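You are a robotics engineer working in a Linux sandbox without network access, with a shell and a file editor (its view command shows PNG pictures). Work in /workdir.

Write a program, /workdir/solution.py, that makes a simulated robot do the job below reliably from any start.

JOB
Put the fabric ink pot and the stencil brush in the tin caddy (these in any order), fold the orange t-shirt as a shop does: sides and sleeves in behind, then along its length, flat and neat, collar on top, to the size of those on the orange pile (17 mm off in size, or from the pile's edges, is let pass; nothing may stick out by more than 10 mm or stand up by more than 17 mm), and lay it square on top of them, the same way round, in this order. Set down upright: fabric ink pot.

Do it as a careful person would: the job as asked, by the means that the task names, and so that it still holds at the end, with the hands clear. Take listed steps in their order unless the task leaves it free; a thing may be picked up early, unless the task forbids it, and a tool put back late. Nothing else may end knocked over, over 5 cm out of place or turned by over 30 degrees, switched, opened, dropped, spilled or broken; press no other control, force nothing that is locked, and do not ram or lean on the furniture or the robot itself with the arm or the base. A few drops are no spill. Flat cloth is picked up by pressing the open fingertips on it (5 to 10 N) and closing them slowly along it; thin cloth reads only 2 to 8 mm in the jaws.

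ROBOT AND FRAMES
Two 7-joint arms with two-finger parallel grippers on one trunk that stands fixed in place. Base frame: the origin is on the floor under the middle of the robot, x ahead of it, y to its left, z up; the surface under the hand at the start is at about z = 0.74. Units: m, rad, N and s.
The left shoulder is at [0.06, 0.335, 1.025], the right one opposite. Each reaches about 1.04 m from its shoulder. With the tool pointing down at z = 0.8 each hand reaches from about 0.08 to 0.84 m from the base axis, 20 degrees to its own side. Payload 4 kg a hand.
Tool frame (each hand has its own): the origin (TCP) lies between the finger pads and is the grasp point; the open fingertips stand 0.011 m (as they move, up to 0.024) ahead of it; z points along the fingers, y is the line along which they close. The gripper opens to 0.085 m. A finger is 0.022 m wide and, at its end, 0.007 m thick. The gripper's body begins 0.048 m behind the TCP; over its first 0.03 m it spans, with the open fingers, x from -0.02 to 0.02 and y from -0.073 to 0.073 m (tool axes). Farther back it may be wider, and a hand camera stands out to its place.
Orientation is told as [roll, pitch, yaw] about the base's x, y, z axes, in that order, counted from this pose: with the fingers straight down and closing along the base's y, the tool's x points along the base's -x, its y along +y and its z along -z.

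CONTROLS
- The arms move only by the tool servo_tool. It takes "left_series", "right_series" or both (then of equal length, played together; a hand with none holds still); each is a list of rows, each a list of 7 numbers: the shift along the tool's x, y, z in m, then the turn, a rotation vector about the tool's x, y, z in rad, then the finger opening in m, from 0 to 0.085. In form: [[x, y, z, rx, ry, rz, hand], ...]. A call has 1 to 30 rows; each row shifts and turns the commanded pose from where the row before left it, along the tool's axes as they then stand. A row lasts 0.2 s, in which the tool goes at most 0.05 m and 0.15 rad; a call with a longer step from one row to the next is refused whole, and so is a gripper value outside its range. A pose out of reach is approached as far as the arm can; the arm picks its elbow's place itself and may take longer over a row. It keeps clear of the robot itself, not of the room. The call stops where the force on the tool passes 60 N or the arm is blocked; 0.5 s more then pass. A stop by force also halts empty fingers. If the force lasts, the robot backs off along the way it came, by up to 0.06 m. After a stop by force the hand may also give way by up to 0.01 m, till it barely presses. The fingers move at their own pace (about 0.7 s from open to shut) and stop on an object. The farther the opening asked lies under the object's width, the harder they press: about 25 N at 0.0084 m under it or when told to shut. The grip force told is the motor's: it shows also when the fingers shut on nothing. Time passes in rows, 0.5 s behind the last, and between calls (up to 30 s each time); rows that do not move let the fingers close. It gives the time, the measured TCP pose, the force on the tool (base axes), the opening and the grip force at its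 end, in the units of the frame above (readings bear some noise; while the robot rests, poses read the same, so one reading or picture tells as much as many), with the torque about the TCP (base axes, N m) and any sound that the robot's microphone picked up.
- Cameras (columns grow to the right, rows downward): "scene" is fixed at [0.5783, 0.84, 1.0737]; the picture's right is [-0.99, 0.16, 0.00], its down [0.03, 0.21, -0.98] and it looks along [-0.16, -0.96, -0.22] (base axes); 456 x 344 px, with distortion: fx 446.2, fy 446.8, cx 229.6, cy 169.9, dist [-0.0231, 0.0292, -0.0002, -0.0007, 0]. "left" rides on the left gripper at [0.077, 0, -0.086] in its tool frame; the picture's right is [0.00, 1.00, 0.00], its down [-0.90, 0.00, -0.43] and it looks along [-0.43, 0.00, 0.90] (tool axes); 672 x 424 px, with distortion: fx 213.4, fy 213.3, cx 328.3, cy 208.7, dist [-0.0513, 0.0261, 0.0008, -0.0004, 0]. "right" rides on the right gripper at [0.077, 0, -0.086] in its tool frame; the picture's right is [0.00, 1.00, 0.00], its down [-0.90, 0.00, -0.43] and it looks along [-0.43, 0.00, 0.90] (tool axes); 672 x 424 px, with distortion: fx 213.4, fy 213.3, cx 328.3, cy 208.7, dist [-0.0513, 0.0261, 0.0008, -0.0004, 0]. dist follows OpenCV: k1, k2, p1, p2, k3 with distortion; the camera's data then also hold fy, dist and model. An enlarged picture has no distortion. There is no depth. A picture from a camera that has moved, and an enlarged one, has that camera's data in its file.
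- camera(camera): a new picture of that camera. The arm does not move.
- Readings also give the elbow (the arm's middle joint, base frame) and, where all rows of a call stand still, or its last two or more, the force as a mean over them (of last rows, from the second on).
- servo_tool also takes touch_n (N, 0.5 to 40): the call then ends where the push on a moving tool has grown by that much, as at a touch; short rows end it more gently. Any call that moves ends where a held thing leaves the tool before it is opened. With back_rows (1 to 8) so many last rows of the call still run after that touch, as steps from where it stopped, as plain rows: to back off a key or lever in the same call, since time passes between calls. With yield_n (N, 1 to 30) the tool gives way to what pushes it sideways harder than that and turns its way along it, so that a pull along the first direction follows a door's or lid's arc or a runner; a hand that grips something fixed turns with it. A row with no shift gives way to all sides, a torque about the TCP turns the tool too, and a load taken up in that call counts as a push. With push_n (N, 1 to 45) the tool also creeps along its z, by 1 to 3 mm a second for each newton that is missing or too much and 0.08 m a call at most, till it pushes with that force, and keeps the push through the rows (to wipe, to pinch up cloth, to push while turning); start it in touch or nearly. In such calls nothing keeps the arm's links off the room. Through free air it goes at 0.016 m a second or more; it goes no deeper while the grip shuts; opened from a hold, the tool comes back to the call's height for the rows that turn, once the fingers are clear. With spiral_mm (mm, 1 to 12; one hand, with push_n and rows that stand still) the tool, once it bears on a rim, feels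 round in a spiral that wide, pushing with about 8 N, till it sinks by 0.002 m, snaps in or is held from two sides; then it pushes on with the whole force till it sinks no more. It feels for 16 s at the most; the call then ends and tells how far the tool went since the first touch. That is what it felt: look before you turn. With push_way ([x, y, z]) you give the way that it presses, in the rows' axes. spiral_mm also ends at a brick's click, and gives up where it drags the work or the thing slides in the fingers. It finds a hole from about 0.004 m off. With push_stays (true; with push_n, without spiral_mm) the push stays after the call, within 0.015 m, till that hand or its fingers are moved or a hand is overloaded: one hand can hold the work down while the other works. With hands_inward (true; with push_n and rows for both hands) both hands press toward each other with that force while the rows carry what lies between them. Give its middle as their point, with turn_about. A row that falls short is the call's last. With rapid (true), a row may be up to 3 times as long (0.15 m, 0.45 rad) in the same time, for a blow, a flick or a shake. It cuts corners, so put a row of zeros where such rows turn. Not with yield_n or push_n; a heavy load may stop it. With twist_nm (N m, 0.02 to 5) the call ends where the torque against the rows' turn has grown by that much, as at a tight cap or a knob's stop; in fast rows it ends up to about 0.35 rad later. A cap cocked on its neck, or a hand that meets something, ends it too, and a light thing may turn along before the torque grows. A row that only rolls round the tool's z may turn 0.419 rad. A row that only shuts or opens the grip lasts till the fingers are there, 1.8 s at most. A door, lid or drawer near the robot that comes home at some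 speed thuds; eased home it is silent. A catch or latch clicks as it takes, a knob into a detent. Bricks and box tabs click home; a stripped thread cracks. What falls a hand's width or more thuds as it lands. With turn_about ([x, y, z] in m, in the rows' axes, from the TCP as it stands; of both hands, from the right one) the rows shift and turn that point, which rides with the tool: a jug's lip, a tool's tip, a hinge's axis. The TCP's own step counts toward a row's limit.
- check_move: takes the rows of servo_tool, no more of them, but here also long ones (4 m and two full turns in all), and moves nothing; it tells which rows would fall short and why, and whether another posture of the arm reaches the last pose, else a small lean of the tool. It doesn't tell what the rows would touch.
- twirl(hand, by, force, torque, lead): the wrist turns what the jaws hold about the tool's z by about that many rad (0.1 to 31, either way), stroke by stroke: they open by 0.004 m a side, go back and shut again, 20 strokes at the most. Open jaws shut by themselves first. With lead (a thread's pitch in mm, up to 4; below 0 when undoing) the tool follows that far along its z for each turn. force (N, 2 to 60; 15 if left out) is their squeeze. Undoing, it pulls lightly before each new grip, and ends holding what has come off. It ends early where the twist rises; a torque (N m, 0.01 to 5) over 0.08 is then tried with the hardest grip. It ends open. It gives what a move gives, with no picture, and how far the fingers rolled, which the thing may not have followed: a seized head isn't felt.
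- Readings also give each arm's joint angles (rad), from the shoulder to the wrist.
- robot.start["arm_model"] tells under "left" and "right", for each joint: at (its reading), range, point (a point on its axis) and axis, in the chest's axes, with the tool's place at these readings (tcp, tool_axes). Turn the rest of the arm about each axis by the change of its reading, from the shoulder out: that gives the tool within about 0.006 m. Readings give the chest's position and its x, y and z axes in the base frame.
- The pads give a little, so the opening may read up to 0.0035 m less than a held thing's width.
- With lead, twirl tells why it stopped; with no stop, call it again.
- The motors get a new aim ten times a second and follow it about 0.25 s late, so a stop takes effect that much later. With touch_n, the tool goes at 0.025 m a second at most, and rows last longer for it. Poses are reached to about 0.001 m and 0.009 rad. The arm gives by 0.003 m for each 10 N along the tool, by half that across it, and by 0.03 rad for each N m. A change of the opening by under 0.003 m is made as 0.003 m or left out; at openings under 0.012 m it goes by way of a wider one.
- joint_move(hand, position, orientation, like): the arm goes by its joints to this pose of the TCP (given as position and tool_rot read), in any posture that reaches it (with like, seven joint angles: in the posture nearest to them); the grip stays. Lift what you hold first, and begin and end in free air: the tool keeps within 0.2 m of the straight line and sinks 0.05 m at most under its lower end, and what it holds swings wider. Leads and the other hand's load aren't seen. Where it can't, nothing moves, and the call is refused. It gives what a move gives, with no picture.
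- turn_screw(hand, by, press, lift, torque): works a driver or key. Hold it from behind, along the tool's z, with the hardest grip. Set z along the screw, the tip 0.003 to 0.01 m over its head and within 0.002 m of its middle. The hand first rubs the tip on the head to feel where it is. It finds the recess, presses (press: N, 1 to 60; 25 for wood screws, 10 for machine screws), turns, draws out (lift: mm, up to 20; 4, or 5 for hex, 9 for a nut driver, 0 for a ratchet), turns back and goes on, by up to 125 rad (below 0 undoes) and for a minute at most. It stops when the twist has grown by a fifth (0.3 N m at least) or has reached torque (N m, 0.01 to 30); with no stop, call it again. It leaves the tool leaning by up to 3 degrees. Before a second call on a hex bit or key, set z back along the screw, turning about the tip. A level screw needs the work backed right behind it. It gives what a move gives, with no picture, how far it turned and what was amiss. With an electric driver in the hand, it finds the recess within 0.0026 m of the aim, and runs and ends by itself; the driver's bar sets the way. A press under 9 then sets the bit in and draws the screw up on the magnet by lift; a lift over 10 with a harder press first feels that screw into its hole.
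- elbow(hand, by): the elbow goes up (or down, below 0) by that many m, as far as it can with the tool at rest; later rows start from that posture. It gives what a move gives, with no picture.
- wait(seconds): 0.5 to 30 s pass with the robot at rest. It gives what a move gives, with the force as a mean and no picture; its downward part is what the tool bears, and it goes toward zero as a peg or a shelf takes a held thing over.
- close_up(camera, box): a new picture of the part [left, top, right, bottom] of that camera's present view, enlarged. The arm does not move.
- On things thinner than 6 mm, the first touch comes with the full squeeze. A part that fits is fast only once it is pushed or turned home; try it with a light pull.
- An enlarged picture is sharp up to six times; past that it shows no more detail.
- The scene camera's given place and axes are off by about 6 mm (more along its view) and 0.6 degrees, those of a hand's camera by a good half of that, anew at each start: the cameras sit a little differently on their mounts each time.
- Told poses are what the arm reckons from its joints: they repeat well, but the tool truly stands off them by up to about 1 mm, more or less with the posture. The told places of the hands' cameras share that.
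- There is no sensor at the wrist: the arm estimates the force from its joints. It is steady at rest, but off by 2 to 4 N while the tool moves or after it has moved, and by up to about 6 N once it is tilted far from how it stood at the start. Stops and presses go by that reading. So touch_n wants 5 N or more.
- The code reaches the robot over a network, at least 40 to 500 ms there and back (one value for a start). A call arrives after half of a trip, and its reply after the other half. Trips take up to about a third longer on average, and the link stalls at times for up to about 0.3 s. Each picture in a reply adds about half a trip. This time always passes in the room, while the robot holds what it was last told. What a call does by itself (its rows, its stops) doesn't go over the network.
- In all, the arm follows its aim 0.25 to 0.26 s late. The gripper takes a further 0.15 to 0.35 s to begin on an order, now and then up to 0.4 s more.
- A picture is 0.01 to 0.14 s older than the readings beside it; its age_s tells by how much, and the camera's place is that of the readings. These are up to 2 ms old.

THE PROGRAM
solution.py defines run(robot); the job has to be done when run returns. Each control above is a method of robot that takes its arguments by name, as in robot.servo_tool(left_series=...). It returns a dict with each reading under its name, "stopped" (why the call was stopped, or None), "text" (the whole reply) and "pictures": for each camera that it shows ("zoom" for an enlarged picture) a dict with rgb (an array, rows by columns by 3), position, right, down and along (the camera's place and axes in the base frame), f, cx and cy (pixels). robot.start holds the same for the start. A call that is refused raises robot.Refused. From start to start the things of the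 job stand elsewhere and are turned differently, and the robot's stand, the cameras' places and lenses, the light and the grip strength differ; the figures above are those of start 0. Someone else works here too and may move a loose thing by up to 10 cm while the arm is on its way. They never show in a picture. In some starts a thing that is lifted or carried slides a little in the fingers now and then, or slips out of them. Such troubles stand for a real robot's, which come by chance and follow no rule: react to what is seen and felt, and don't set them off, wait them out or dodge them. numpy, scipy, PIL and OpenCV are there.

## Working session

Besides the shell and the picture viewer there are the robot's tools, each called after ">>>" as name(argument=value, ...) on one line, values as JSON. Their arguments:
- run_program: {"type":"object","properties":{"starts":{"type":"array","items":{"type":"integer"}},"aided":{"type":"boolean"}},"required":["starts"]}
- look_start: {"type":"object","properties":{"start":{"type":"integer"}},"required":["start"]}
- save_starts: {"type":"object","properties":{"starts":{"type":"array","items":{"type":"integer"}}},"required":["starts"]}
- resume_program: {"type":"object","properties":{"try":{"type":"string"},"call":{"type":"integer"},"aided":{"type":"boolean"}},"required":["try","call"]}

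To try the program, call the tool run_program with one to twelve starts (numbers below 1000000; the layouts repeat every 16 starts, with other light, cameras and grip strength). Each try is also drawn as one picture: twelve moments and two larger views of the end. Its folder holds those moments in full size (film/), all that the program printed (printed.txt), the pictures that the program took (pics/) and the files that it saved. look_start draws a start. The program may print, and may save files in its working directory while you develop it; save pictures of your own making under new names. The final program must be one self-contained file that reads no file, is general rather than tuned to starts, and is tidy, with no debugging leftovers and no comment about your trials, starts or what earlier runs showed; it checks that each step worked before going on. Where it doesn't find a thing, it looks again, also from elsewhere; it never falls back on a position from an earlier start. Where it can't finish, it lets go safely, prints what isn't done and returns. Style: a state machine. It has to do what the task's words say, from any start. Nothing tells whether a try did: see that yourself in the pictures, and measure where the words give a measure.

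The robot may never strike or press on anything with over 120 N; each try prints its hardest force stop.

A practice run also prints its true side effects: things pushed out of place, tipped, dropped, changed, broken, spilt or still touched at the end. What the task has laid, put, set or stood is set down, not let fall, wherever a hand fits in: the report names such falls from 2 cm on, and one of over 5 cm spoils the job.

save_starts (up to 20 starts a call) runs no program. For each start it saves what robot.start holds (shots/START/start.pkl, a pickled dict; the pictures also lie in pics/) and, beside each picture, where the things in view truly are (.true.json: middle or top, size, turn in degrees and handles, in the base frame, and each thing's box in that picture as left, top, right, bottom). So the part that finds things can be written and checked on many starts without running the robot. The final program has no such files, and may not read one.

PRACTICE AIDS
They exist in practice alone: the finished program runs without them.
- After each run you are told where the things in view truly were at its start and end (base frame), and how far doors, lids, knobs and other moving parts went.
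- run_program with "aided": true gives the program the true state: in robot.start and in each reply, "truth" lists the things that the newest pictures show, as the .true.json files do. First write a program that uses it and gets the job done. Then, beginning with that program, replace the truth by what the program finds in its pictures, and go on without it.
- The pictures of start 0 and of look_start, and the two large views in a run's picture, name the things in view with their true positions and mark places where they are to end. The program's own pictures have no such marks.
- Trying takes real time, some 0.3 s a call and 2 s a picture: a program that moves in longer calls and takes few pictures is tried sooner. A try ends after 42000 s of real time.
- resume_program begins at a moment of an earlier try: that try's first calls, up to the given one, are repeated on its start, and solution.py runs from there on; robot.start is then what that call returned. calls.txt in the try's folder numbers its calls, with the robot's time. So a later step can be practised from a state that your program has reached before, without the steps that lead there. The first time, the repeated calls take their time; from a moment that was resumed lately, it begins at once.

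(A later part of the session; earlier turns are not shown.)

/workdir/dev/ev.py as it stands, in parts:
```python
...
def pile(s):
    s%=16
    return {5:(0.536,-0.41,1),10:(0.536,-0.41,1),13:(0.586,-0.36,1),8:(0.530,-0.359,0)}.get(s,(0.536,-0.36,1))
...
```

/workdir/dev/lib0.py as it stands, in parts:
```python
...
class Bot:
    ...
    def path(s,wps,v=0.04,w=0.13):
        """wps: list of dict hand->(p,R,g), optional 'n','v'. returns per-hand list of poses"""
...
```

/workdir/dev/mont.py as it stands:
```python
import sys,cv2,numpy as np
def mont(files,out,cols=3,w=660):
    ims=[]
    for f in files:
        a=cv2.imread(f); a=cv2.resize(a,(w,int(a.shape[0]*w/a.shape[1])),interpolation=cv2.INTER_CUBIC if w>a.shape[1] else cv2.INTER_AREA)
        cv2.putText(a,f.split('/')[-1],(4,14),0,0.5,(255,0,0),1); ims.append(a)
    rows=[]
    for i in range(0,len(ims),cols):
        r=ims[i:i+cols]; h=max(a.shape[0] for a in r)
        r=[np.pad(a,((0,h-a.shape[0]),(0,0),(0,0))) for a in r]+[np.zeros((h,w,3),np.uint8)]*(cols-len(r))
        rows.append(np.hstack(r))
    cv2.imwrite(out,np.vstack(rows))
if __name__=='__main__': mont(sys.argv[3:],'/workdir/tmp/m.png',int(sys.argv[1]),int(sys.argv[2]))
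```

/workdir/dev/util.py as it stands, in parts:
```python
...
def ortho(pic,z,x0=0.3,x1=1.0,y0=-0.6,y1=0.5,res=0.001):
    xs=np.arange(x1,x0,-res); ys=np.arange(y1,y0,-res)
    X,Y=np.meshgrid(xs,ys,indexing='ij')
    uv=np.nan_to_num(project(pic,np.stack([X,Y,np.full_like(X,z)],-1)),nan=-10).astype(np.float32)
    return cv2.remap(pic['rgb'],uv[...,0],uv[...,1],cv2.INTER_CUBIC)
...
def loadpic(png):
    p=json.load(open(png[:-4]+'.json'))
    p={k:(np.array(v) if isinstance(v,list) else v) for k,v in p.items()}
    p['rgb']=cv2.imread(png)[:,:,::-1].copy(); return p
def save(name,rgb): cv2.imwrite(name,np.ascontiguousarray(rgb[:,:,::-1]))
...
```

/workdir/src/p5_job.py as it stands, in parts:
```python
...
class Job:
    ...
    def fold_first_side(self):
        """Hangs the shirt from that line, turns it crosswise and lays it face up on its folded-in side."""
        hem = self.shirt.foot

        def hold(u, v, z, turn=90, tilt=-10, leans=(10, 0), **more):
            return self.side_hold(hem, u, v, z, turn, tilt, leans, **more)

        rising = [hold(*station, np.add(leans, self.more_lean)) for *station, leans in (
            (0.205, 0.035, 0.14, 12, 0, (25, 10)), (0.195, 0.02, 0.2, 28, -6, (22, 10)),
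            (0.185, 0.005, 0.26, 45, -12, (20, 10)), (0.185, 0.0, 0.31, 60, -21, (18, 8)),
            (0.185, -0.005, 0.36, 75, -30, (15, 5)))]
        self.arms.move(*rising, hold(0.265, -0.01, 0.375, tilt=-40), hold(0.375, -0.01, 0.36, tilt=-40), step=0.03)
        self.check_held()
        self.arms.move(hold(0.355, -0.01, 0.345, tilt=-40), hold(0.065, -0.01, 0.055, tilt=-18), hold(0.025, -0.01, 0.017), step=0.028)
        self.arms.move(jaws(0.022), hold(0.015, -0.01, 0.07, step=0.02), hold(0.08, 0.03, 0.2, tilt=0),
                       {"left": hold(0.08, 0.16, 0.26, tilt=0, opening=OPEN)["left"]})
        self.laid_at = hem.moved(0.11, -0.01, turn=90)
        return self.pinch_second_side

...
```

>>> run_program(starts=[2,4,6,7,11,12,14,15,16,17,21,26], aided=true)

```text
start 2: the program ran to its end; ended at 282 s after 110 calls; force stops 0; side effects: none; picture: runs/016_start2/film.png
truly, at the start (base frame, m): fabric ink pot middle [0.564, -0.206, 0.766], turned -87.0 degrees; tin caddy top [0.735, -0.365, 0.743], turned -90.0 degrees; stencil brush middle [0.5, 0.181, 0.787], turned -96.0 degrees; orange t-shirt middle [0.646, -0.005, 0.742], its own corners (two of the hem, then the upper outer ends) [[0.415, 0.162, 0.742], [0.415, -0.171, 0.742], [0.761, -0.257, 0.743], [0.761, 0.247, 0.743]], the middle of its top edge [0.849, -0.005, 0.742], 100% lying open; folded orange t-shirt middle [0.536, -0.36, 0.771], turned -89.0 degrees; folded orange t-shirt middle [0.535, -0.368, 0.75], turned -91.0 degrees; tin caddy middle [0.735, -0.365, 0.755], turned -90.0 degrees
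truly, at the end (base frame, m): fabric ink pot middle [0.755, -0.398, 0.77], turned -179.0 degrees; tin caddy top [0.735, -0.365, 0.743], turned -90.0 degrees; stencil brush middle [0.759, -0.328, 0.791], turned -146.0 degrees; orange t-shirt middle [0.526, -0.356, 0.796], its own corners (two of the hem, then the upper outer ends) [[0.62, -0.321, 0.787], [0.584, -0.372, 0.792], [0.592, -0.327, 0.808], [0.569, -0.354, 0.792]], the middle of its top edge [0.645, -0.354, 0.783], 30% lying open; folded orange t-shirt middle [0.536, -0.36, 0.771], turned -89.0 degrees; folded orange t-shirt middle [0.535, -0.368, 0.75], turned -91.0 degrees; tin caddy middle [0.735, -0.365, 0.755], turned -90.0 degrees
The job is done.

start 4: the program ran to its end; ended at 196 s after 78 calls; force stops 0; side effects: none; picture: runs/016_start4/film.png
truly, at the start (base frame, m): fabric ink pot middle [0.505, -0.214, 0.766], turned -80.0 degrees; tin caddy top [0.735, -0.365, 0.743], turned -90.0 degrees; stencil brush middle [0.465, 0.197, 0.787], turned -119.0 degrees; orange t-shirt middle [0.646, -0.005, 0.742], its own corners (two of the hem, then the upper outer ends) [[0.415, 0.161, 0.742], [0.415, -0.172, 0.742], [0.761, -0.258, 0.743], [0.761, 0.247, 0.743]], the middle of its top edge [0.849, -0.005, 0.742], 100% lying open; folded orange t-shirt middle [0.536, -0.36, 0.771], turned -89.0 degrees; folded orange t-shirt middle [0.535, -0.368, 0.75], turned -91.0 degrees; tin caddy middle [0.735, -0.365, 0.755], turned -90.0 degrees
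truly, at the end (base frame, m): fabric ink pot middle [0.754, -0.399, 0.77], turned -171.0 degrees; tin caddy top [0.735, -0.365, 0.743], turned -90.0 degrees; stencil brush middle [0.759, -0.328, 0.791], turned -172.0 degrees; orange t-shirt middle [0.532, -0.003, 0.748], its own corners (two of the hem, then the upper outer ends) [[0.522, -0.233, 0.742], [0.548, -0.232, 0.741], [0.469, 0.11, 0.746], [0.587, 0.106, 0.741]], the middle of its top edge [0.526, 0.195, 0.742], 46% lying open; checked napkin middle [0.607, 0.469, 0.76], its own corners [[0.706, 0.527, 0.741], [0.653, 0.406, 0.741], [0.652, 0.416, 0.756], [0.493, 0.545, 0.741]], 28% lying open; folded orange t-shirt middle [0.536, -0.36, 0.771], turned -89.0 degrees; folded orange t-shirt middle [0.535, -0.368, 0.75], turned -91.0 degrees
pinch_middle: the sides are not folded in neatly
Not done: fold the t-shirt; lay it square on the pile.

start 6: the program ran to its end; ended at 306 s after 113 calls; force stops 0; side effects: none; picture: runs/016_start6/film.png
truly, at the start (base frame, m): fabric ink pot middle [0.48, -0.205, 0.766], turned -82.0 degrees; tin caddy top [0.735, -0.365, 0.743], turned -90.0 degrees; stencil brush middle [0.587, 0.258, 0.787], turned -116.0 degrees; orange t-shirt middle [0.646, -0.005, 0.742], its own corners (two of the hem, then the upper outer ends) [[0.415, 0.162, 0.742], [0.415, -0.171, 0.742], [0.761, -0.257, 0.743], [0.761, 0.247, 0.743]], the middle of its top edge [0.849, -0.005, 0.742], 100% lying open; folded orange t-shirt middle [0.536, -0.36, 0.771], turned -89.0 degrees; folded orange t-shirt middle [0.535, -0.368, 0.75], turned -91.0 degrees; tin caddy middle [0.735, -0.365, 0.755], turned -90.0 degrees; checked napkin middle [0.607, 0.469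, 0.76], its own corners [[0.706, 0.527, 0.741], [0.652, 0.406, 0.741], [0.652, 0.416, 0.756], [0.493, 0.545, 0.741]], 28% lying open
truly, at the end (base frame, m): fabric ink pot middle [0.757, -0.398, 0.77], turned -172.0 degrees; tin caddy top [0.735, -0.365, 0.743], turned -90.0 degrees; stencil brush middle [0.758, -0.327, 0.791], turned -165.0 degrees; orange t-shirt middle [0.525, -0.363, 0.797], its own corners (two of the hem, then the upper outer ends) [[0.58, -0.327, 0.783], [0.606, -0.402, 0.786], [0.595, -0.329, 0.79], [0.586, -0.385, 0.792]], the middle of its top edge [0.642, -0.357, 0.783], 30% lying open; folded orange t-shirt middle [0.536, -0.36, 0.771], turned -89.0 degrees; folded orange t-shirt middle [0.535, -0.368, 0.75], turned -91.0 degrees; tin caddy middle [0.735, -0.365, 0.755], turned -90.0 degrees
The job is done.

start 7: the program ran to its end; ended at 268 s after 111 calls; force stops 0; side effects: none; picture: runs/016_start7/film.png
truly, at the start (base frame, m): fabric ink pot middle [0.479, -0.207, 0.766], turned -101.0 degrees; tin caddy top [0.735, -0.365, 0.743], turned -90.0 degrees; stencil brush middle [0.573, 0.186, 0.787], turned -126.0 degrees; orange t-shirt middle [0.646, -0.005, 0.742], its own corners (two of the hem, then the upper outer ends) [[0.415, 0.161, 0.742], [0.415, -0.172, 0.742], [0.761, -0.258, 0.743], [0.761, 0.247, 0.743]], the middle of its top edge [0.849, -0.005, 0.742], 100% lying open; folded orange t-shirt middle [0.536, -0.36, 0.771], turned -89.0 degrees; folded orange t-shirt middle [0.535, -0.368, 0.75], turned -91.0 degrees; tin caddy middle [0.735, -0.365, 0.755], turned -90.0 degrees; checked napkin middle [0.607, 0.469, 0.76], its own corners [[0.706, 0.527, 0.741], [0.653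, 0.406, 0.741], [0.652, 0.416, 0.756], [0.493, 0.545, 0.741]], 28% lying open
truly, at the end (base frame, m): fabric ink pot middle [0.756, -0.396, 0.77], turned 167.0 degrees; tin caddy top [0.735, -0.365, 0.743], turned -90.0 degrees; stencil brush middle [0.759, -0.326, 0.791], turned -171.0 degrees; orange t-shirt middle [0.529, -0.353, 0.795], its own corners (two of the hem, then the upper outer ends) [[0.614, -0.325, 0.787], [0.591, -0.399, 0.795], [0.607, -0.338, 0.789], [0.58, -0.37, 0.788]], the middle of its top edge [0.647, -0.328, 0.783], 31% lying open; folded orange t-shirt middle [0.536, -0.36, 0.771], turned -89.0 degrees; folded orange t-shirt middle [0.535, -0.368, 0.75], turned -91.0 degrees; tin caddy middle [0.735, -0.365, 0.755], turned -90.0 degrees
inspect: the t-shirt stands out over the pile
Not done: lay it square on the pile.

start 11: the program ran to its end; ended at 251 s after 111 calls; force stops 0; side effects: none; picture: runs/016_start11/film.png
truly, at the start (base frame, m): fabric ink pot middle [0.54, -0.206, 0.766], turned -71.0 degrees; tin caddy top [0.735, -0.365, 0.743], turned -90.0 degrees; stencil brush middle [0.565, 0.238, 0.787], turned -105.0 degrees; orange t-shirt middle [0.646, -0.005, 0.742], its own corners (two of the hem, then the upper outer ends) [[0.415, 0.161, 0.742], [0.415, -0.172, 0.742], [0.761, -0.258, 0.743], [0.761, 0.247, 0.743]], the middle of its top edge [0.849, -0.005, 0.742], 100% lying open; folded orange t-shirt middle [0.536, -0.36, 0.771], turned -89.0 degrees; folded orange t-shirt middle [0.535, -0.368, 0.75], turned -91.0 degrees; tin caddy middle [0.735, -0.365, 0.755], turned -90.0 degrees; checked napkin middle [0.607, 0.469, 0.76], its own corners [[0.706, 0.527, 0.741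], [0.653, 0.406, 0.741], [0.652, 0.416, 0.756], [0.493, 0.545, 0.741]], 28% lying open
truly, at the end (base frame, m): fabric ink pot middle [0.752, -0.398, 0.77], turned -163.0 degrees; tin caddy top [0.735, -0.365, 0.743], turned -90.0 degrees; stencil brush middle [0.761, -0.328, 0.791], turned -155.0 degrees; orange t-shirt middle [0.524, -0.349, 0.794], its own corners (two of the hem, then the upper outer ends) [[0.607, -0.285, 0.786], [0.585, -0.375, 0.791], [0.584, -0.319, 0.799], [0.585, -0.33, 0.787]], the middle of its top edge [0.642, -0.346, 0.783], 32% lying open; folded orange t-shirt middle [0.536, -0.36, 0.771], turned -89.0 degrees; folded orange t-shirt middle [0.535, -0.368, 0.75], turned -91.0 degrees; tin caddy middle [0.735, -0.365, 0.755], turned -90.0 degrees
inspect: the t-shirt stands out over the pile
Not done: lay it square on the pile.

start 12: the program ran to its end; ended at 288 s after 128 calls; force stops 0; side effects: none; picture: runs/016_start12/film.png
truly, at the start (base frame, m): fabric ink pot middle [0.56, -0.204, 0.766], turned -90.0 degrees; tin caddy top [0.735, -0.365, 0.743], turned -90.0 degrees; stencil brush middle [0.536, 0.324, 0.752], turned -72.0 degrees; orange t-shirt middle [0.646, -0.005, 0.742], its own corners (two of the hem, then the upper outer ends) [[0.415, 0.161, 0.742], [0.415, -0.172, 0.742], [0.761, -0.258, 0.743], [0.761, 0.247, 0.743]], the middle of its top edge [0.849, -0.005, 0.742], 100% lying open; folded orange t-shirt middle [0.536, -0.36, 0.771], turned -89.0 degrees; folded orange t-shirt middle [0.535, -0.368, 0.75], turned -91.0 degrees; tin caddy middle [0.735, -0.365, 0.755], turned -90.0 degrees
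truly, at the end (base frame, m): fabric ink pot middle [0.755, -0.402, 0.77], turned 175.0 degrees; tin caddy top [0.735, -0.365, 0.743], turned -90.0 degrees; stencil brush middle [0.737, -0.332, 0.756], turned -49.0 degrees; orange t-shirt middle [0.526, -0.355, 0.795], its own corners (two of the hem, then the upper outer ends) [[0.616, -0.309, 0.786], [0.591, -0.421, 0.784], [0.589, -0.325, 0.802], [0.588, -0.352, 0.785]], the middle of its top edge [0.644, -0.352, 0.783], 30% lying open; folded orange t-shirt middle [0.536, -0.36, 0.771], turned -89.0 degrees; folded orange t-shirt middle [0.535, -0.368, 0.75], turned -91.0 degrees; tin caddy middle [0.735, -0.365, 0.755], turned -90.0 degrees
inspect: the t-shirt stands out over the pile
Not done: lay it square on the pile.

start 14: the program ran to its end; ended at 349 s after 131 calls; force stops 0; side effects: none; picture: runs/016_start14/film.png
truly, at the start (base frame, m): fabric ink pot middle [0.481, -0.212, 0.766], turned -94.0 degrees; tin caddy top [0.735, -0.365, 0.743], turned -90.0 degrees; stencil brush middle [0.523, 0.214, 0.752], turned 153.0 degrees; orange t-shirt middle [0.646, -0.005, 0.742], its own corners (two of the hem, then the upper outer ends) [[0.415, 0.161, 0.742], [0.415, -0.172, 0.742], [0.761, -0.258, 0.743], [0.761, 0.247, 0.743]], the middle of its top edge [0.849, -0.005, 0.742], 100% lying open; folded orange t-shirt middle [0.536, -0.36, 0.771], turned -89.0 degrees; folded orange t-shirt middle [0.535, -0.368, 0.75], turned -91.0 degrees; tin caddy middle [0.735, -0.365, 0.755], turned -90.0 degrees
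truly, at the end (base frame, m): fabric ink pot middle [0.761, -0.4, 0.77], turned 174.0 degrees; tin caddy top [0.735, -0.365, 0.743], turned -90.0 degrees; stencil brush middle [0.735, -0.329, 0.756], turned 126.0 degrees; orange t-shirt middle [0.519, -0.351, 0.796], its own corners (two of the hem, then the upper outer ends) [[0.602, -0.288, 0.789], [0.6, -0.407, 0.79], [0.598, -0.312, 0.793], [0.545, -0.365, 0.798]], the middle of its top edge [0.625, -0.329, 0.783], 28% lying open; folded orange t-shirt middle [0.536, -0.36, 0.771], turned -89.0 degrees; folded orange t-shirt middle [0.535, -0.368, 0.75], turned -91.0 degrees; tin caddy middle [0.735, -0.365, 0.755], turned -90.0 degrees
inspect: the t-shirt stands out over the pile
Not done: lay it square on the pile.

start 15: the program ran to its end; ended at 273 s after 95 calls; force stops 0; side effects: none; picture: runs/016_start15/film.png
truly, at the start (base frame, m): fabric ink pot middle [0.513, -0.206, 0.766], turned -102.0 degrees; tin caddy top [0.735, -0.365, 0.743], turned -90.0 degrees; stencil brush middle [0.615, 0.241, 0.752], turned -26.0 degrees; orange t-shirt middle [0.646, -0.005, 0.742], its own corners (two of the hem, then the upper outer ends) [[0.415, 0.162, 0.742], [0.415, -0.171, 0.742], [0.761, -0.257, 0.743], [0.761, 0.247, 0.743]], the middle of its top edge [0.849, -0.005, 0.742], 100% lying open; folded orange t-shirt middle [0.536, -0.36, 0.771], turned -89.0 degrees; folded orange t-shirt middle [0.535, -0.368, 0.75], turned -91.0 degrees; tin caddy middle [0.735, -0.365, 0.755], turned -90.0 degrees
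truly, at the end (base frame, m): fabric ink pot middle [0.754, -0.401, 0.77], turned 164.0 degrees; tin caddy top [0.735, -0.365, 0.743], turned -90.0 degrees; stencil brush middle [0.737, -0.33, 0.756], turned -51.0 degrees; orange t-shirt middle [0.524, 0.002, 0.748], its own corners (two of the hem, then the upper outer ends) [[0.492, -0.231, 0.742], [0.532, -0.225, 0.741], [0.457, 0.119, 0.746], [0.58, 0.088, 0.741]], the middle of its top edge [0.523, 0.2, 0.742], 47% lying open; checked napkin middle [0.607, 0.469, 0.76], its own corners [[0.706, 0.527, 0.741], [0.652, 0.406, 0.741], [0.652, 0.416, 0.756], [0.493, 0.545, 0.741]], 28% lying open; folded orange t-shirt middle [0.536, -0.36, 0.771], turned -89.0 degrees; folded orange t-shirt middle [0.535, -0.368, 0.75], turned -91.0 degrees
pinch_middle: the sides are not folded in neatly
Not done: fold the t-shirt; lay it square on the pile.

start 16: the program ran to its end; ended at 268 s after 111 calls; force stops 0; side effects: none; picture: runs/016_start16/film.png
truly, at the start (base frame, m): fabric ink pot middle [0.51, -0.214, 0.766], turned -98.0 degrees; tin caddy top [0.735, -0.365, 0.743], turned -90.0 degrees; stencil brush middle [0.545, 0.254, 0.787], turned -113.0 degrees; orange t-shirt middle [0.646, -0.005, 0.742], its own corners (two of the hem, then the upper outer ends) [[0.415, 0.162, 0.742], [0.415, -0.171, 0.742], [0.761, -0.257, 0.743], [0.761, 0.247, 0.743]], the middle of its top edge [0.849, -0.005, 0.742], 100% lying open; folded orange t-shirt middle [0.536, -0.36, 0.771], turned -89.0 degrees; folded orange t-shirt middle [0.535, -0.368, 0.75], turned -91.0 degrees; checked napkin middle [0.607, 0.469, 0.76], its own corners [[0.706, 0.527, 0.741], [0.652, 0.406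, 0.741], [0.652, 0.416, 0.756], [0.493, 0.545, 0.741]], 28% lying open; tin caddy middle [0.735, -0.365, 0.755], turned -90.0 degrees
truly, at the end (base frame, m): fabric ink pot middle [0.753, -0.397, 0.77], turned 171.0 degrees; tin caddy top [0.735, -0.365, 0.743], turned -90.0 degrees; stencil brush middle [0.761, -0.326, 0.791], turned -164.0 degrees; orange t-shirt middle [0.528, -0.357, 0.795], its own corners (two of the hem, then the upper outer ends) [[0.597, -0.277, 0.787], [0.615, -0.415, 0.785], [0.598, -0.343, 0.797], [0.57, -0.357, 0.796]], the middle of its top edge [0.646, -0.354, 0.783], 31% lying open; folded orange t-shirt middle [0.536, -0.36, 0.771], turned -89.0 degrees; folded orange t-shirt middle [0.535, -0.368, 0.75], turned -91.0 degrees; tin caddy middle [0.735, -0.365, 0.755], turned -90.0 degrees
inspect: the t-shirt stands out over the pile
Not done: lay it square on the pile.

start 17: the program ran to its end; ended at 261 s after 111 calls; force stops 0; side effects: none; picture: runs/016_start17/film.png
truly, at the start (base frame, m): fabric ink pot middle [0.573, -0.209, 0.766], turned -89.0 degrees; tin caddy top [0.735, -0.365, 0.743], turned -90.0 degrees; stencil brush middle [0.595, 0.273, 0.787], turned -57.0 degrees; orange t-shirt middle [0.646, -0.005, 0.742], its own corners (two of the hem, then the upper outer ends) [[0.415, 0.162, 0.742], [0.415, -0.171, 0.742], [0.761, -0.257, 0.743], [0.761, 0.247, 0.743]], the middle of its top edge [0.849, -0.005, 0.742], 100% lying open; folded orange t-shirt middle [0.536, -0.36, 0.771], turned -89.0 degrees; folded orange t-shirt middle [0.535, -0.368, 0.75], turned -91.0 degrees; tin caddy middle [0.735, -0.365, 0.755], turned -90.0 degrees; checked napkin middle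 [0.607, 0.469, 0.76], its own corners [[0.706, 0.527, 0.741], [0.652, 0.406, 0.741], [0.652, 0.416, 0.756], [0.493, 0.545, 0.741]], 28% lying open
truly, at the end (base frame, m): fabric ink pot middle [0.754, -0.396, 0.77], turned 179.0 degrees; tin caddy top [0.735, -0.365, 0.743], turned -90.0 degrees; stencil brush middle [0.755, -0.325, 0.791], turned -106.0 degrees; orange t-shirt middle [0.524, -0.354, 0.797], its own corners (two of the hem, then the upper outer ends) [[0.616, -0.295, 0.786], [0.595, -0.398, 0.786], [0.601, -0.324, 0.79], [0.578, -0.369, 0.783]], the middle of its top edge [0.64, -0.349, 0.783], 29% lying open; folded orange t-shirt middle [0.536, -0.36, 0.771], turned -89.0 degrees; folded orange t-shirt middle [0.535, -0.368, 0.75], turned -91.0 degrees; tin caddy middle [0.735, -0.365, 0.755], turned -90.0 degrees; checked napkin middle [0.607, 0.469, 0.76], its own corners [[0.706, 0.527, 0.741], [0.652, 0.406, 0.741], [0.652, 0.416, 0.756], [0.493, 0.545, 0.741]], 28% lying open
inspect: the t-shirt stands out over the pile
Not done: lay it square on the pile.

start 21: the program ran to its end; ended at 278 s after 110 calls; force stops 0; side effects: none; picture: runs/016_start21/film.png
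truly, at the start (base frame, m): fabric ink pot middle [0.499, -0.257, 0.766], turned -91.0 degrees; tin caddy top [0.735, -0.415, 0.743], turned -90.0 degrees; stencil brush middle [0.542, 0.18, 0.787], turned -120.0 degrees; orange t-shirt middle [0.646, -0.055, 0.742], its own corners (two of the hem, then the upper outer ends) [[0.415, 0.111, 0.742], [0.415, -0.222, 0.742], [0.761, -0.308, 0.743], [0.761, 0.197, 0.743]], the middle of its top edge [0.849, -0.055, 0.742], 100% lying open; folded orange t-shirt middle [0.536, -0.41, 0.771], turned -89.0 degrees; folded orange t-shirt middle [0.535, -0.418, 0.75], turned -91.0 degrees; tin caddy middle [0.735, -0.415, 0.755], turned -90.0 degrees
truly, at the end (base frame, m): fabric ink pot middle [0.755, -0.445, 0.77], turned 177.0 degrees; tin caddy top [0.735, -0.415, 0.743], turned -90.0 degrees; stencil brush middle [0.758, -0.374, 0.791], turned -168.0 degrees; orange t-shirt middle [0.525, -0.406, 0.795], its own corners (two of the hem, then the upper outer ends) [[0.613, -0.372, 0.786], [0.601, -0.474, 0.786], [0.591, -0.366, 0.801], [0.577, -0.422, 0.783]], the middle of its top edge [0.646, -0.403, 0.783], 30% lying open; folded orange t-shirt middle [0.536, -0.41, 0.771], turned -89.0 degrees; folded orange t-shirt middle [0.535, -0.418, 0.75], turned -91.0 degrees; tin caddy middle [0.735, -0.415, 0.755], turned -90.0 degrees
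The job is done.

start 26: the program ran to its end; ended at 306 s after 114 calls; force stops 0; side effects: none; picture: runs/016_start26/film.png
truly, at the start (base frame, m): fabric ink pot middle [0.493, -0.27, 0.766], turned -91.0 degrees; tin caddy top [0.735, -0.415, 0.743], turned -90.0 degrees; stencil brush middle [0.478, 0.168, 0.787], turned -58.0 degrees; orange t-shirt middle [0.646, -0.055, 0.742], its own corners (two of the hem, then the upper outer ends) [[0.415, 0.111, 0.742], [0.415, -0.222, 0.742], [0.761, -0.308, 0.743], [0.761, 0.197, 0.743]], the middle of its top edge [0.849, -0.055, 0.742], 100% lying open; folded orange t-shirt middle [0.536, -0.41, 0.771], turned -89.0 degrees; folded orange t-shirt middle [0.535, -0.418, 0.75], turned -91.0 degrees; tin caddy middle [0.735, -0.415, 0.755], turned -90.0 degrees
truly, at the end (base frame, m): fabric ink pot middle [0.756, -0.444, 0.77], turned 177.0 degrees; tin caddy top [0.735, -0.415, 0.743], turned -90.0 degrees; stencil brush middle [0.761, -0.375, 0.791], turned -106.0 degrees; orange t-shirt middle [0.517, -0.408, 0.796], its own corners (two of the hem, then the upper outer ends) [[0.594, -0.344, 0.785], [0.576, -0.417, 0.785], [0.582, -0.361, 0.804], [0.584, -0.425, 0.783]], the middle of its top edge [0.633, -0.413, 0.783], 29% lying open; folded orange t-shirt middle [0.536, -0.41, 0.771], turned -89.0 degrees; folded orange t-shirt middle [0.535, -0.418, 0.75], turned -91.0 degrees; tin caddy middle [0.735, -0.415, 0.755], turned -90.0 degrees; checked napkin middle [0.607, 0.419, 0.76], its own corners [[0.706, 0.477, 0.741], [0.653, 0.356, 0.741], [0.652, 0.366, 0.756], [0.493, 0.495, 0.741]], 28% lying open
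inspect: the t-shirt stands out over the pile
Not done: lay it square on the pile.
```

```bash
cd /workdir; cat > dev/tab.py <<'E'
# tab.py RUN: packets' corners against the pile's box, in mm
import sys,glob,re,ast,numpy as np; sys.path.insert(0,'/workdir/dev')
from ev import pile
for d in sorted(glob.glob(f'runs/{sys.argv[1]}_start*'),key=lambda s:int(s.split('start')[1])):
    s=int(d.split('start')[1]); px,py,yaw=pile(s); L=open(d+'/log.txt').read()
    g=lambda p:(re.findall(p,L) or [''])[-1]
    print(s,g(r'VAR \d+ (.*)'),'strip',g(r'measure_strip \S+ (\S+)'),'pinch',[tuple(round(float(v)*1e3,1) for v in x) for x in re.findall(r'PINCH \w+ (\S+) (\S+)',L)])
    a=np.radians(yaw); R=np.array([[np.cos(a),-np.sin(a)],[np.sin(a),np.cos(a)]])
    for tag,t in re.findall(r'TRUTH (lay\d|inspect\w*) (.*)',L):
        t=ast.literal_eval(t); c=(np.array(t['corners'])[:,:2]-[px,py])@R*1e3; n=(np.array(t['neck'][:2])-[px,py])@R*1e3
        k=lambda su,sv:c[np.argmax(c@[su,sv])]
        print('    %-8s far L %4.0f R %4.0f | near L %4.0f R %4.0f u %4.0f %4.0f| neck %4.0f %4.0f | top %.3f'%(tag,k(1,1)[1]-94.5,k(1,-1)[1]+94.5,k(-1,1)[1]-94.5,k(-1,-1)[1]+94.5,k(-1,1)[0]+114.5,k(-1,-1)[0]+114.5,n[0]-114.5,n[1],t['top_z']))
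E
python3 dev/tab.py 016; grep cwd runs/016_start2/log.txt; python3 dev/ev.py 016 0
```

```text
2 ((0.004, 0.004), 0.0476, (0.016, 0.022, 0.016)) strip 0.4410x0.1804 pinch [(4.1, 4.4), (4.4, 5.3), (6.5, 8.3)]
    lay0     far L   -7 R   -5 | near L   -7 R    6 u   17   25| neck   -8   -3 | top 0.830
    lay1     far L    5 R   -4 | near L   -6 R   16 u   18   16| neck   -5    2 | top 0.828
    lay2     far L    9 R   -3 | near L   -6 R   15 u   18   17| neck   -5    4 | top 0.828
    inspect  far L   10 R   -2 | near L   -4 R   15 u   11    0| neck   -5    4 | top 0.818
4 ((0.012, 0.02), 0.0476, (0.008, 0.016, 0.008)) strip 0.4396x0.1363 pinch [(4.4, 6.4), (5.3, 4.8)]
6 ((0.004, 0.016), 0.056, (0.016, 0.008, 0.016)) strip 0.4417x0.1711 pinch [(4.4, 4.4), (4.8, 4.8), (7.2, 7.2)]
    lay0     far L  -21 R   -5 | near L  -17 R    9 u   23   21| neck  -11    4 | top 0.834
    lay1     far L    2 R  -10 | near L  -18 R   10 u   24   20| neck   -6    5 | top 0.832
    lay2     far L   11 R   -4 | near L  -16 R    9 u   23   23| neck   -7    1 | top 0.832
    inspect  far L   11 R   -5 | near L  -21 R    8 u    5    7| neck   -8    1 | top 0.820
7 ((0.004, 0.004), 0.056, (0.016, 0.022, 0.016)) strip 0.4351x0.1591 pinch [(5.7, 3.1), (4.4, 3.9), (6.8, 6.8)]
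    lay0     far L   10 R    4 | near L   -6 R   13 u   18   21| neck   -4   25 | top 0.828
    lay1     far L   12 R    5 | near L   -5 R   13 u   19   21| neck   -3   29 | top 0.827
    lay2     far L   12 R   -3 | near L   -4 R   14 u   20   22| neck   -3   30 | top 0.827
11 ((0.004, 0.004), 0.056, (0.016, 0.022, 0.016)) strip 0.4397x0.1784 pinch [(3.2, 3.2), (5.2, 3.6), (7.6, 7.6)]
    lay0     far L   24 R    6 | near L   -8 R   10 u   20   22| neck  -11   11 | top 0.828
    lay1     far L   38 R    5 | near L   -7 R   11 u   21   24| neck   -7   11 | top 0.827
    lay2     far L   40 R   -2 | near L   -9 R   10 u   20   23| neck   -8   12 | top 0.827
12 ((0.004, 0.016), 0.0476, (0.016, 0.008, 0.016)) strip 0.4369x0.1735 pinch [(4.7, 4.4), (3.9, 3.9), (7.5, 7.5)]
    lay0     far L   22 R    1 | near L  -11 R   13 u   24   18| neck   -8    6 | top 0.827
    lay1     far L   22 R   -1 | near L   -9 R   12 u   24   19| neck  -10    6 | top 0.828
    lay2     far L   23 R   -0 | near L   -9 R   11 u   25   21| neck   -6    6 | top 0.827
14 ((0.004, 0.016), 0.056, (0.016, 0.008, 0.016)) strip 0.4276x0.1578 pinch [(3.2, 4.8), (4.4, 3.6), (7.6, 6.4)]
    lay0     far L   16 R   25 | near L  -10 R   12 u   17   27| neck  -25   26 | top 0.838
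    lay1     far L   24 R   15 | near L  -11 R   11 u   18   28| neck  -25   29 | top 0.836
    lay2     far L   17 R   14 | near L  -12 R   11 u   16   28| neck  -26   29 | top 0.838
15 ((0.012, 0.02), 0.0476, (0.008, 0.016, 0.008)) strip 0.4414x0.1495 pinch [(4.4, 4.4), (4.4, 3.7)]
16 ((0.004, 0.004), 0.0476, (0.016, 0.022, 0.016)) strip 0.4372x0.1849 pinch [(4.8, 4.1), (4.8, 4.8), (6.0, 6.4)]
    lay0     far L   13 R    6 | near L   -9 R    4 u   17   21| neck   -5    0 | top 0.830
    lay1     far L   15 R    7 | near L   -8 R    4 u   19   23| neck   -4    0 | top 0.829
    lay2     far L   18 R    9 | near L   -9 R    4 u   17   23| neck   -5    4 | top 0.830
17 ((0.012, 0.02), 0.052, (0.008, 0.016, 0.008)) strip 0.4345x0.1581 pinch [(4.4, 4.0), (5.2, 4.4), (6.0, 6.8)]
    lay0     far L    6 R    8 | near L  -18 R   13 u   21   26| neck  -11   12 | top 0.832
    lay1     far L   15 R    6 | near L  -16 R   14 u   21   26| neck  -10    9 | top 0.831
    lay2     far L   20 R   -4 | near L  -16 R   15 u   21   26| neck  -10    9 | top 0.831
21 ((0.004, 0.016), 0.0476, (0.016, 0.008, 0.016)) strip 0.4236x0.1624 pinch [(3.9, 3.9), (3.3, 3.9), (8.7, 8.4)]
    lay0     far L    9 R    8 | near L  -18 R   14 u   16   20| neck   -6    4 | top 0.828
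    lay1     far L   17 R    8 | near L  -17 R   13 u   17   22| neck   -6    4 | top 0.829
    lay2     far L   17 R    9 | near L  -16 R   14 u   20   20| neck   -4    5 | top 0.828
    inspect  far L   17 R    9 | near L  -13 R   16 u   11   -1| neck   -4    5 | top 0.816
26 ((0.012, 0.02), 0.052, (0.008, 0.016, 0.008)) strip 0.4347x0.1589 pinch [(4.9, 4.9), (2.9, 5.2), (6.7, 8.1)]
    lay0     far L   12 R   -4 | near L  -15 R    8 u   20   14| neck  -17   -8 | top 0.834
    lay1     far L    8 R   -1 | near L  -16 R    8 u   18   15| neck  -17   -5 | top 0.834
    lay2     far L    9 R   -1 | near L  -15 R    7 u   19   15| neck  -17   -5 | top 0.833
cwd /workdir/runs/016_start2
```

View /workdir/tmp/m.png

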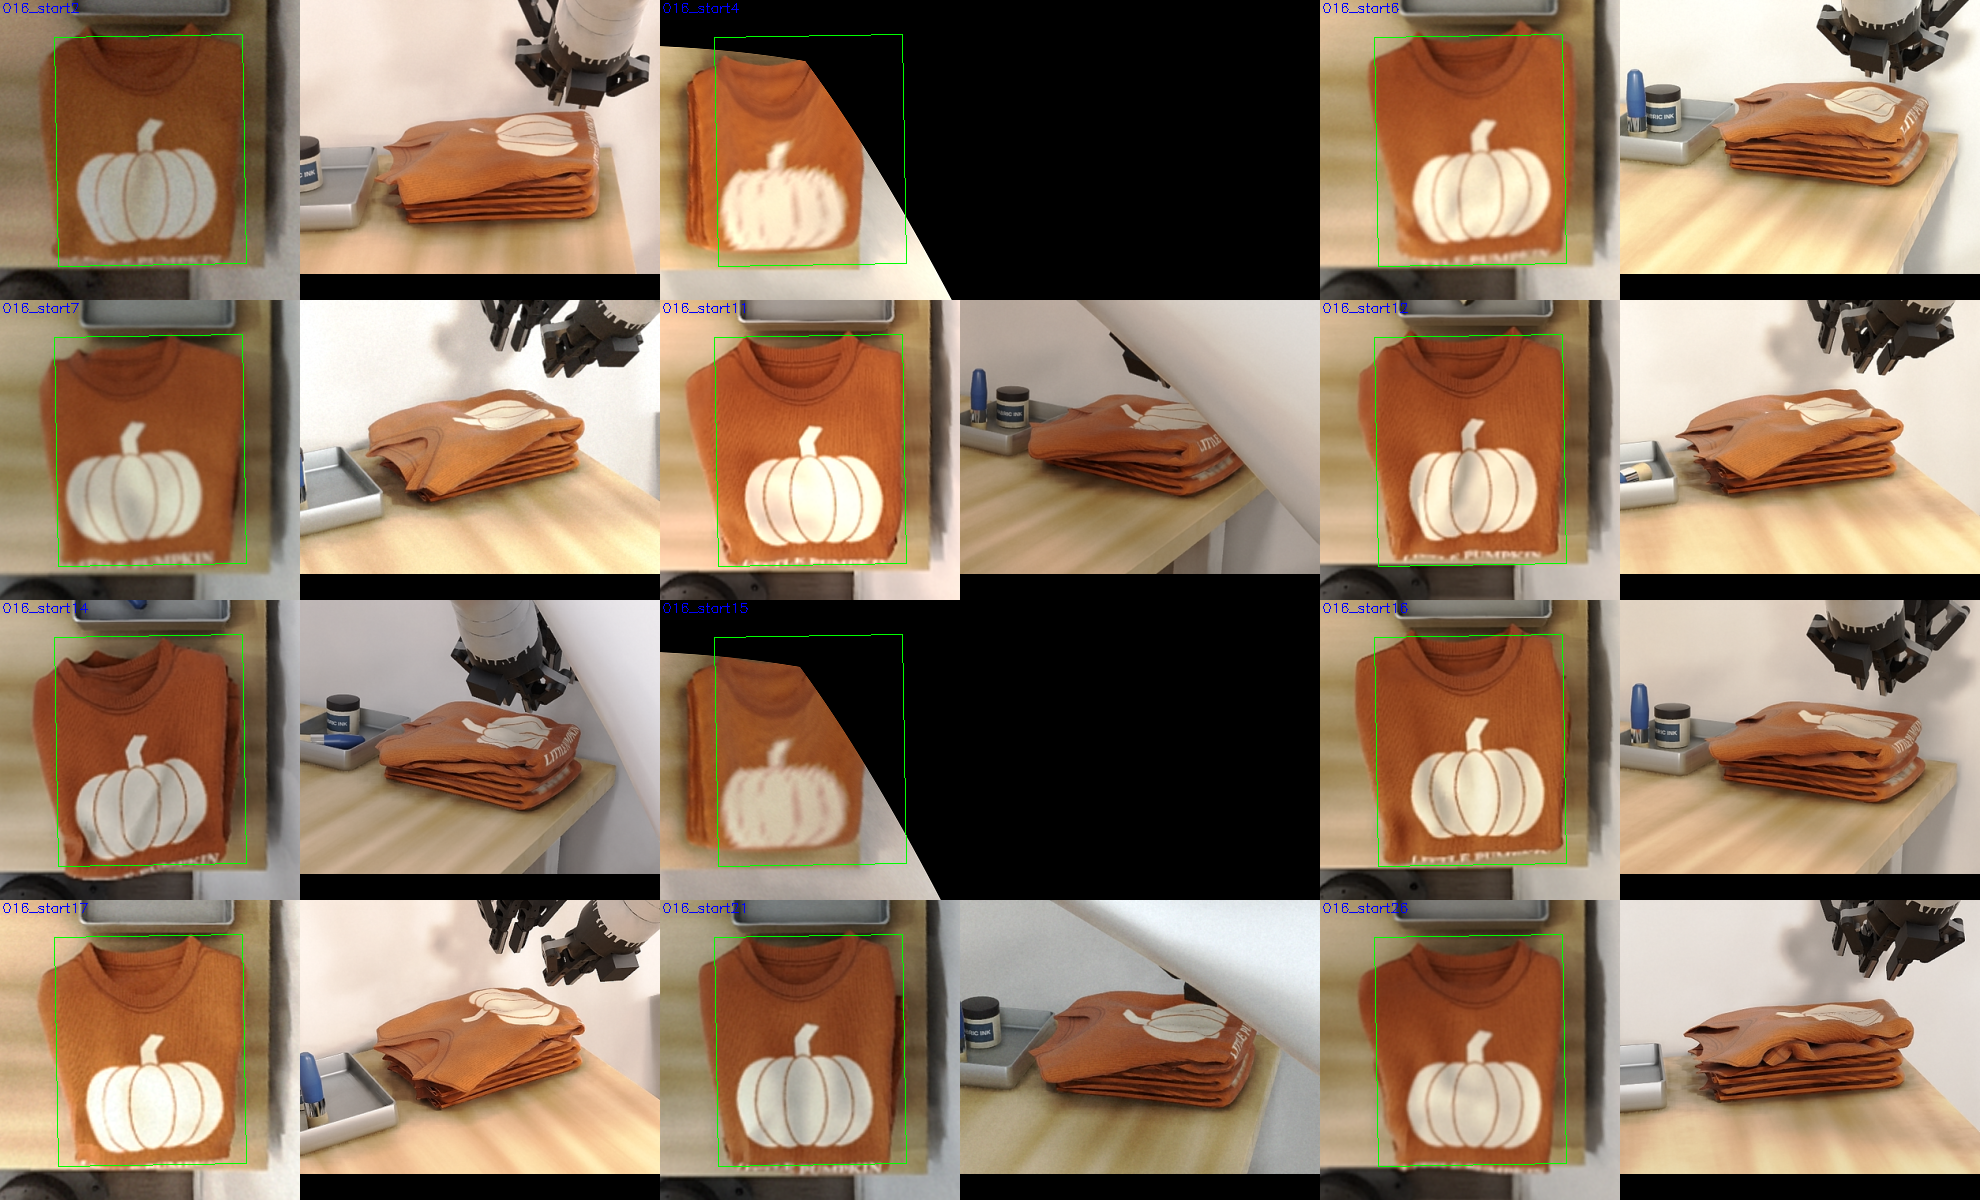

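```bash
cd /workdir; cat > dev/strips.py <<'E'
import sys,glob,re,cv2,numpy as np; sys.path.insert(0,'/workdir/dev')
from util import *
def pic_after(d,state,cam='right'):
    L=open(d+'/log.txt').read(); i=L.index('STATE '+state); n=len(re.findall(r'camera '+cam,L[:i]))
    return sorted(glob.glob(f'{d}/pics/*_{cam}.png'))[n+1]
T=[]
for a in sys.argv[1:]:
    r,s=a.split(':'); d=f'runs/{r}_start{s}'; oy=-0.05*(int(s)%16 in(5,10)); ox=0.05*(int(s)%16==13); col=[]
    for st,x1 in(('pinch_second_side',0.79),('pinch_middle',0.66)):
        col.append(ortho(loadpic(pic_after(d,st)),0.748,0.40+ox,x1+ox,-0.27+oy,0.2399+oy,0.00125))
    im=np.vstack([c[:,:408] for c in col]).copy(); cv2.putText(im,a,(2,14),0,0.5,(0,0,255),1); T.append(im[:520])
T=[np.pad(t,((0,520-t.shape[0]),(0,0),(0,0))) for t in T]; T+=[np.zeros_like(T[0])]*(-len(T)%4)
save('tmp/m.png',np.vstack([np.hstack(T[i:i+4]) for i in range(0,len(T),4)]))
E
python3 dev/strips.py 016:2 016:4 016:7 016:11 016:14 016:21 016:16 015:5
```

```text
(no output)
```

View /workdir/tmp/m.png

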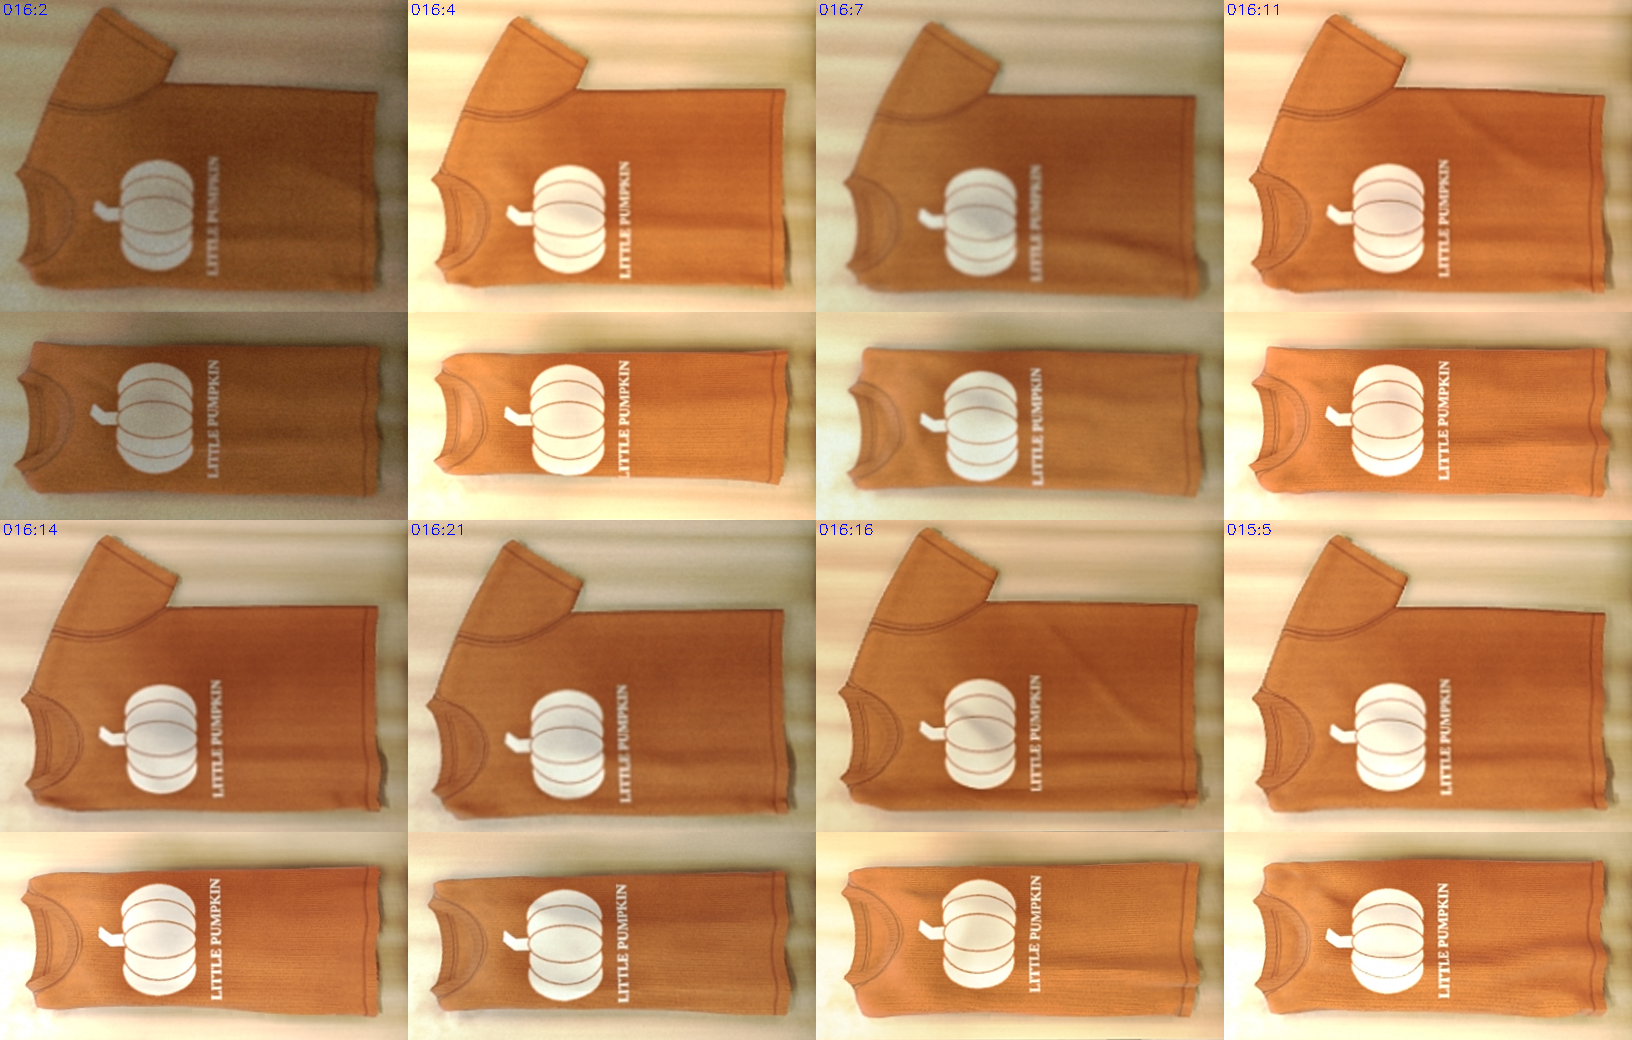

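```bash
cd /workdir; python3 dev/mont.py 6 330 $(for s in 2 12 16 7; do ls runs/016_start$s/pics/*zoom.png | head -3; done)
```

```text
(no output)
```

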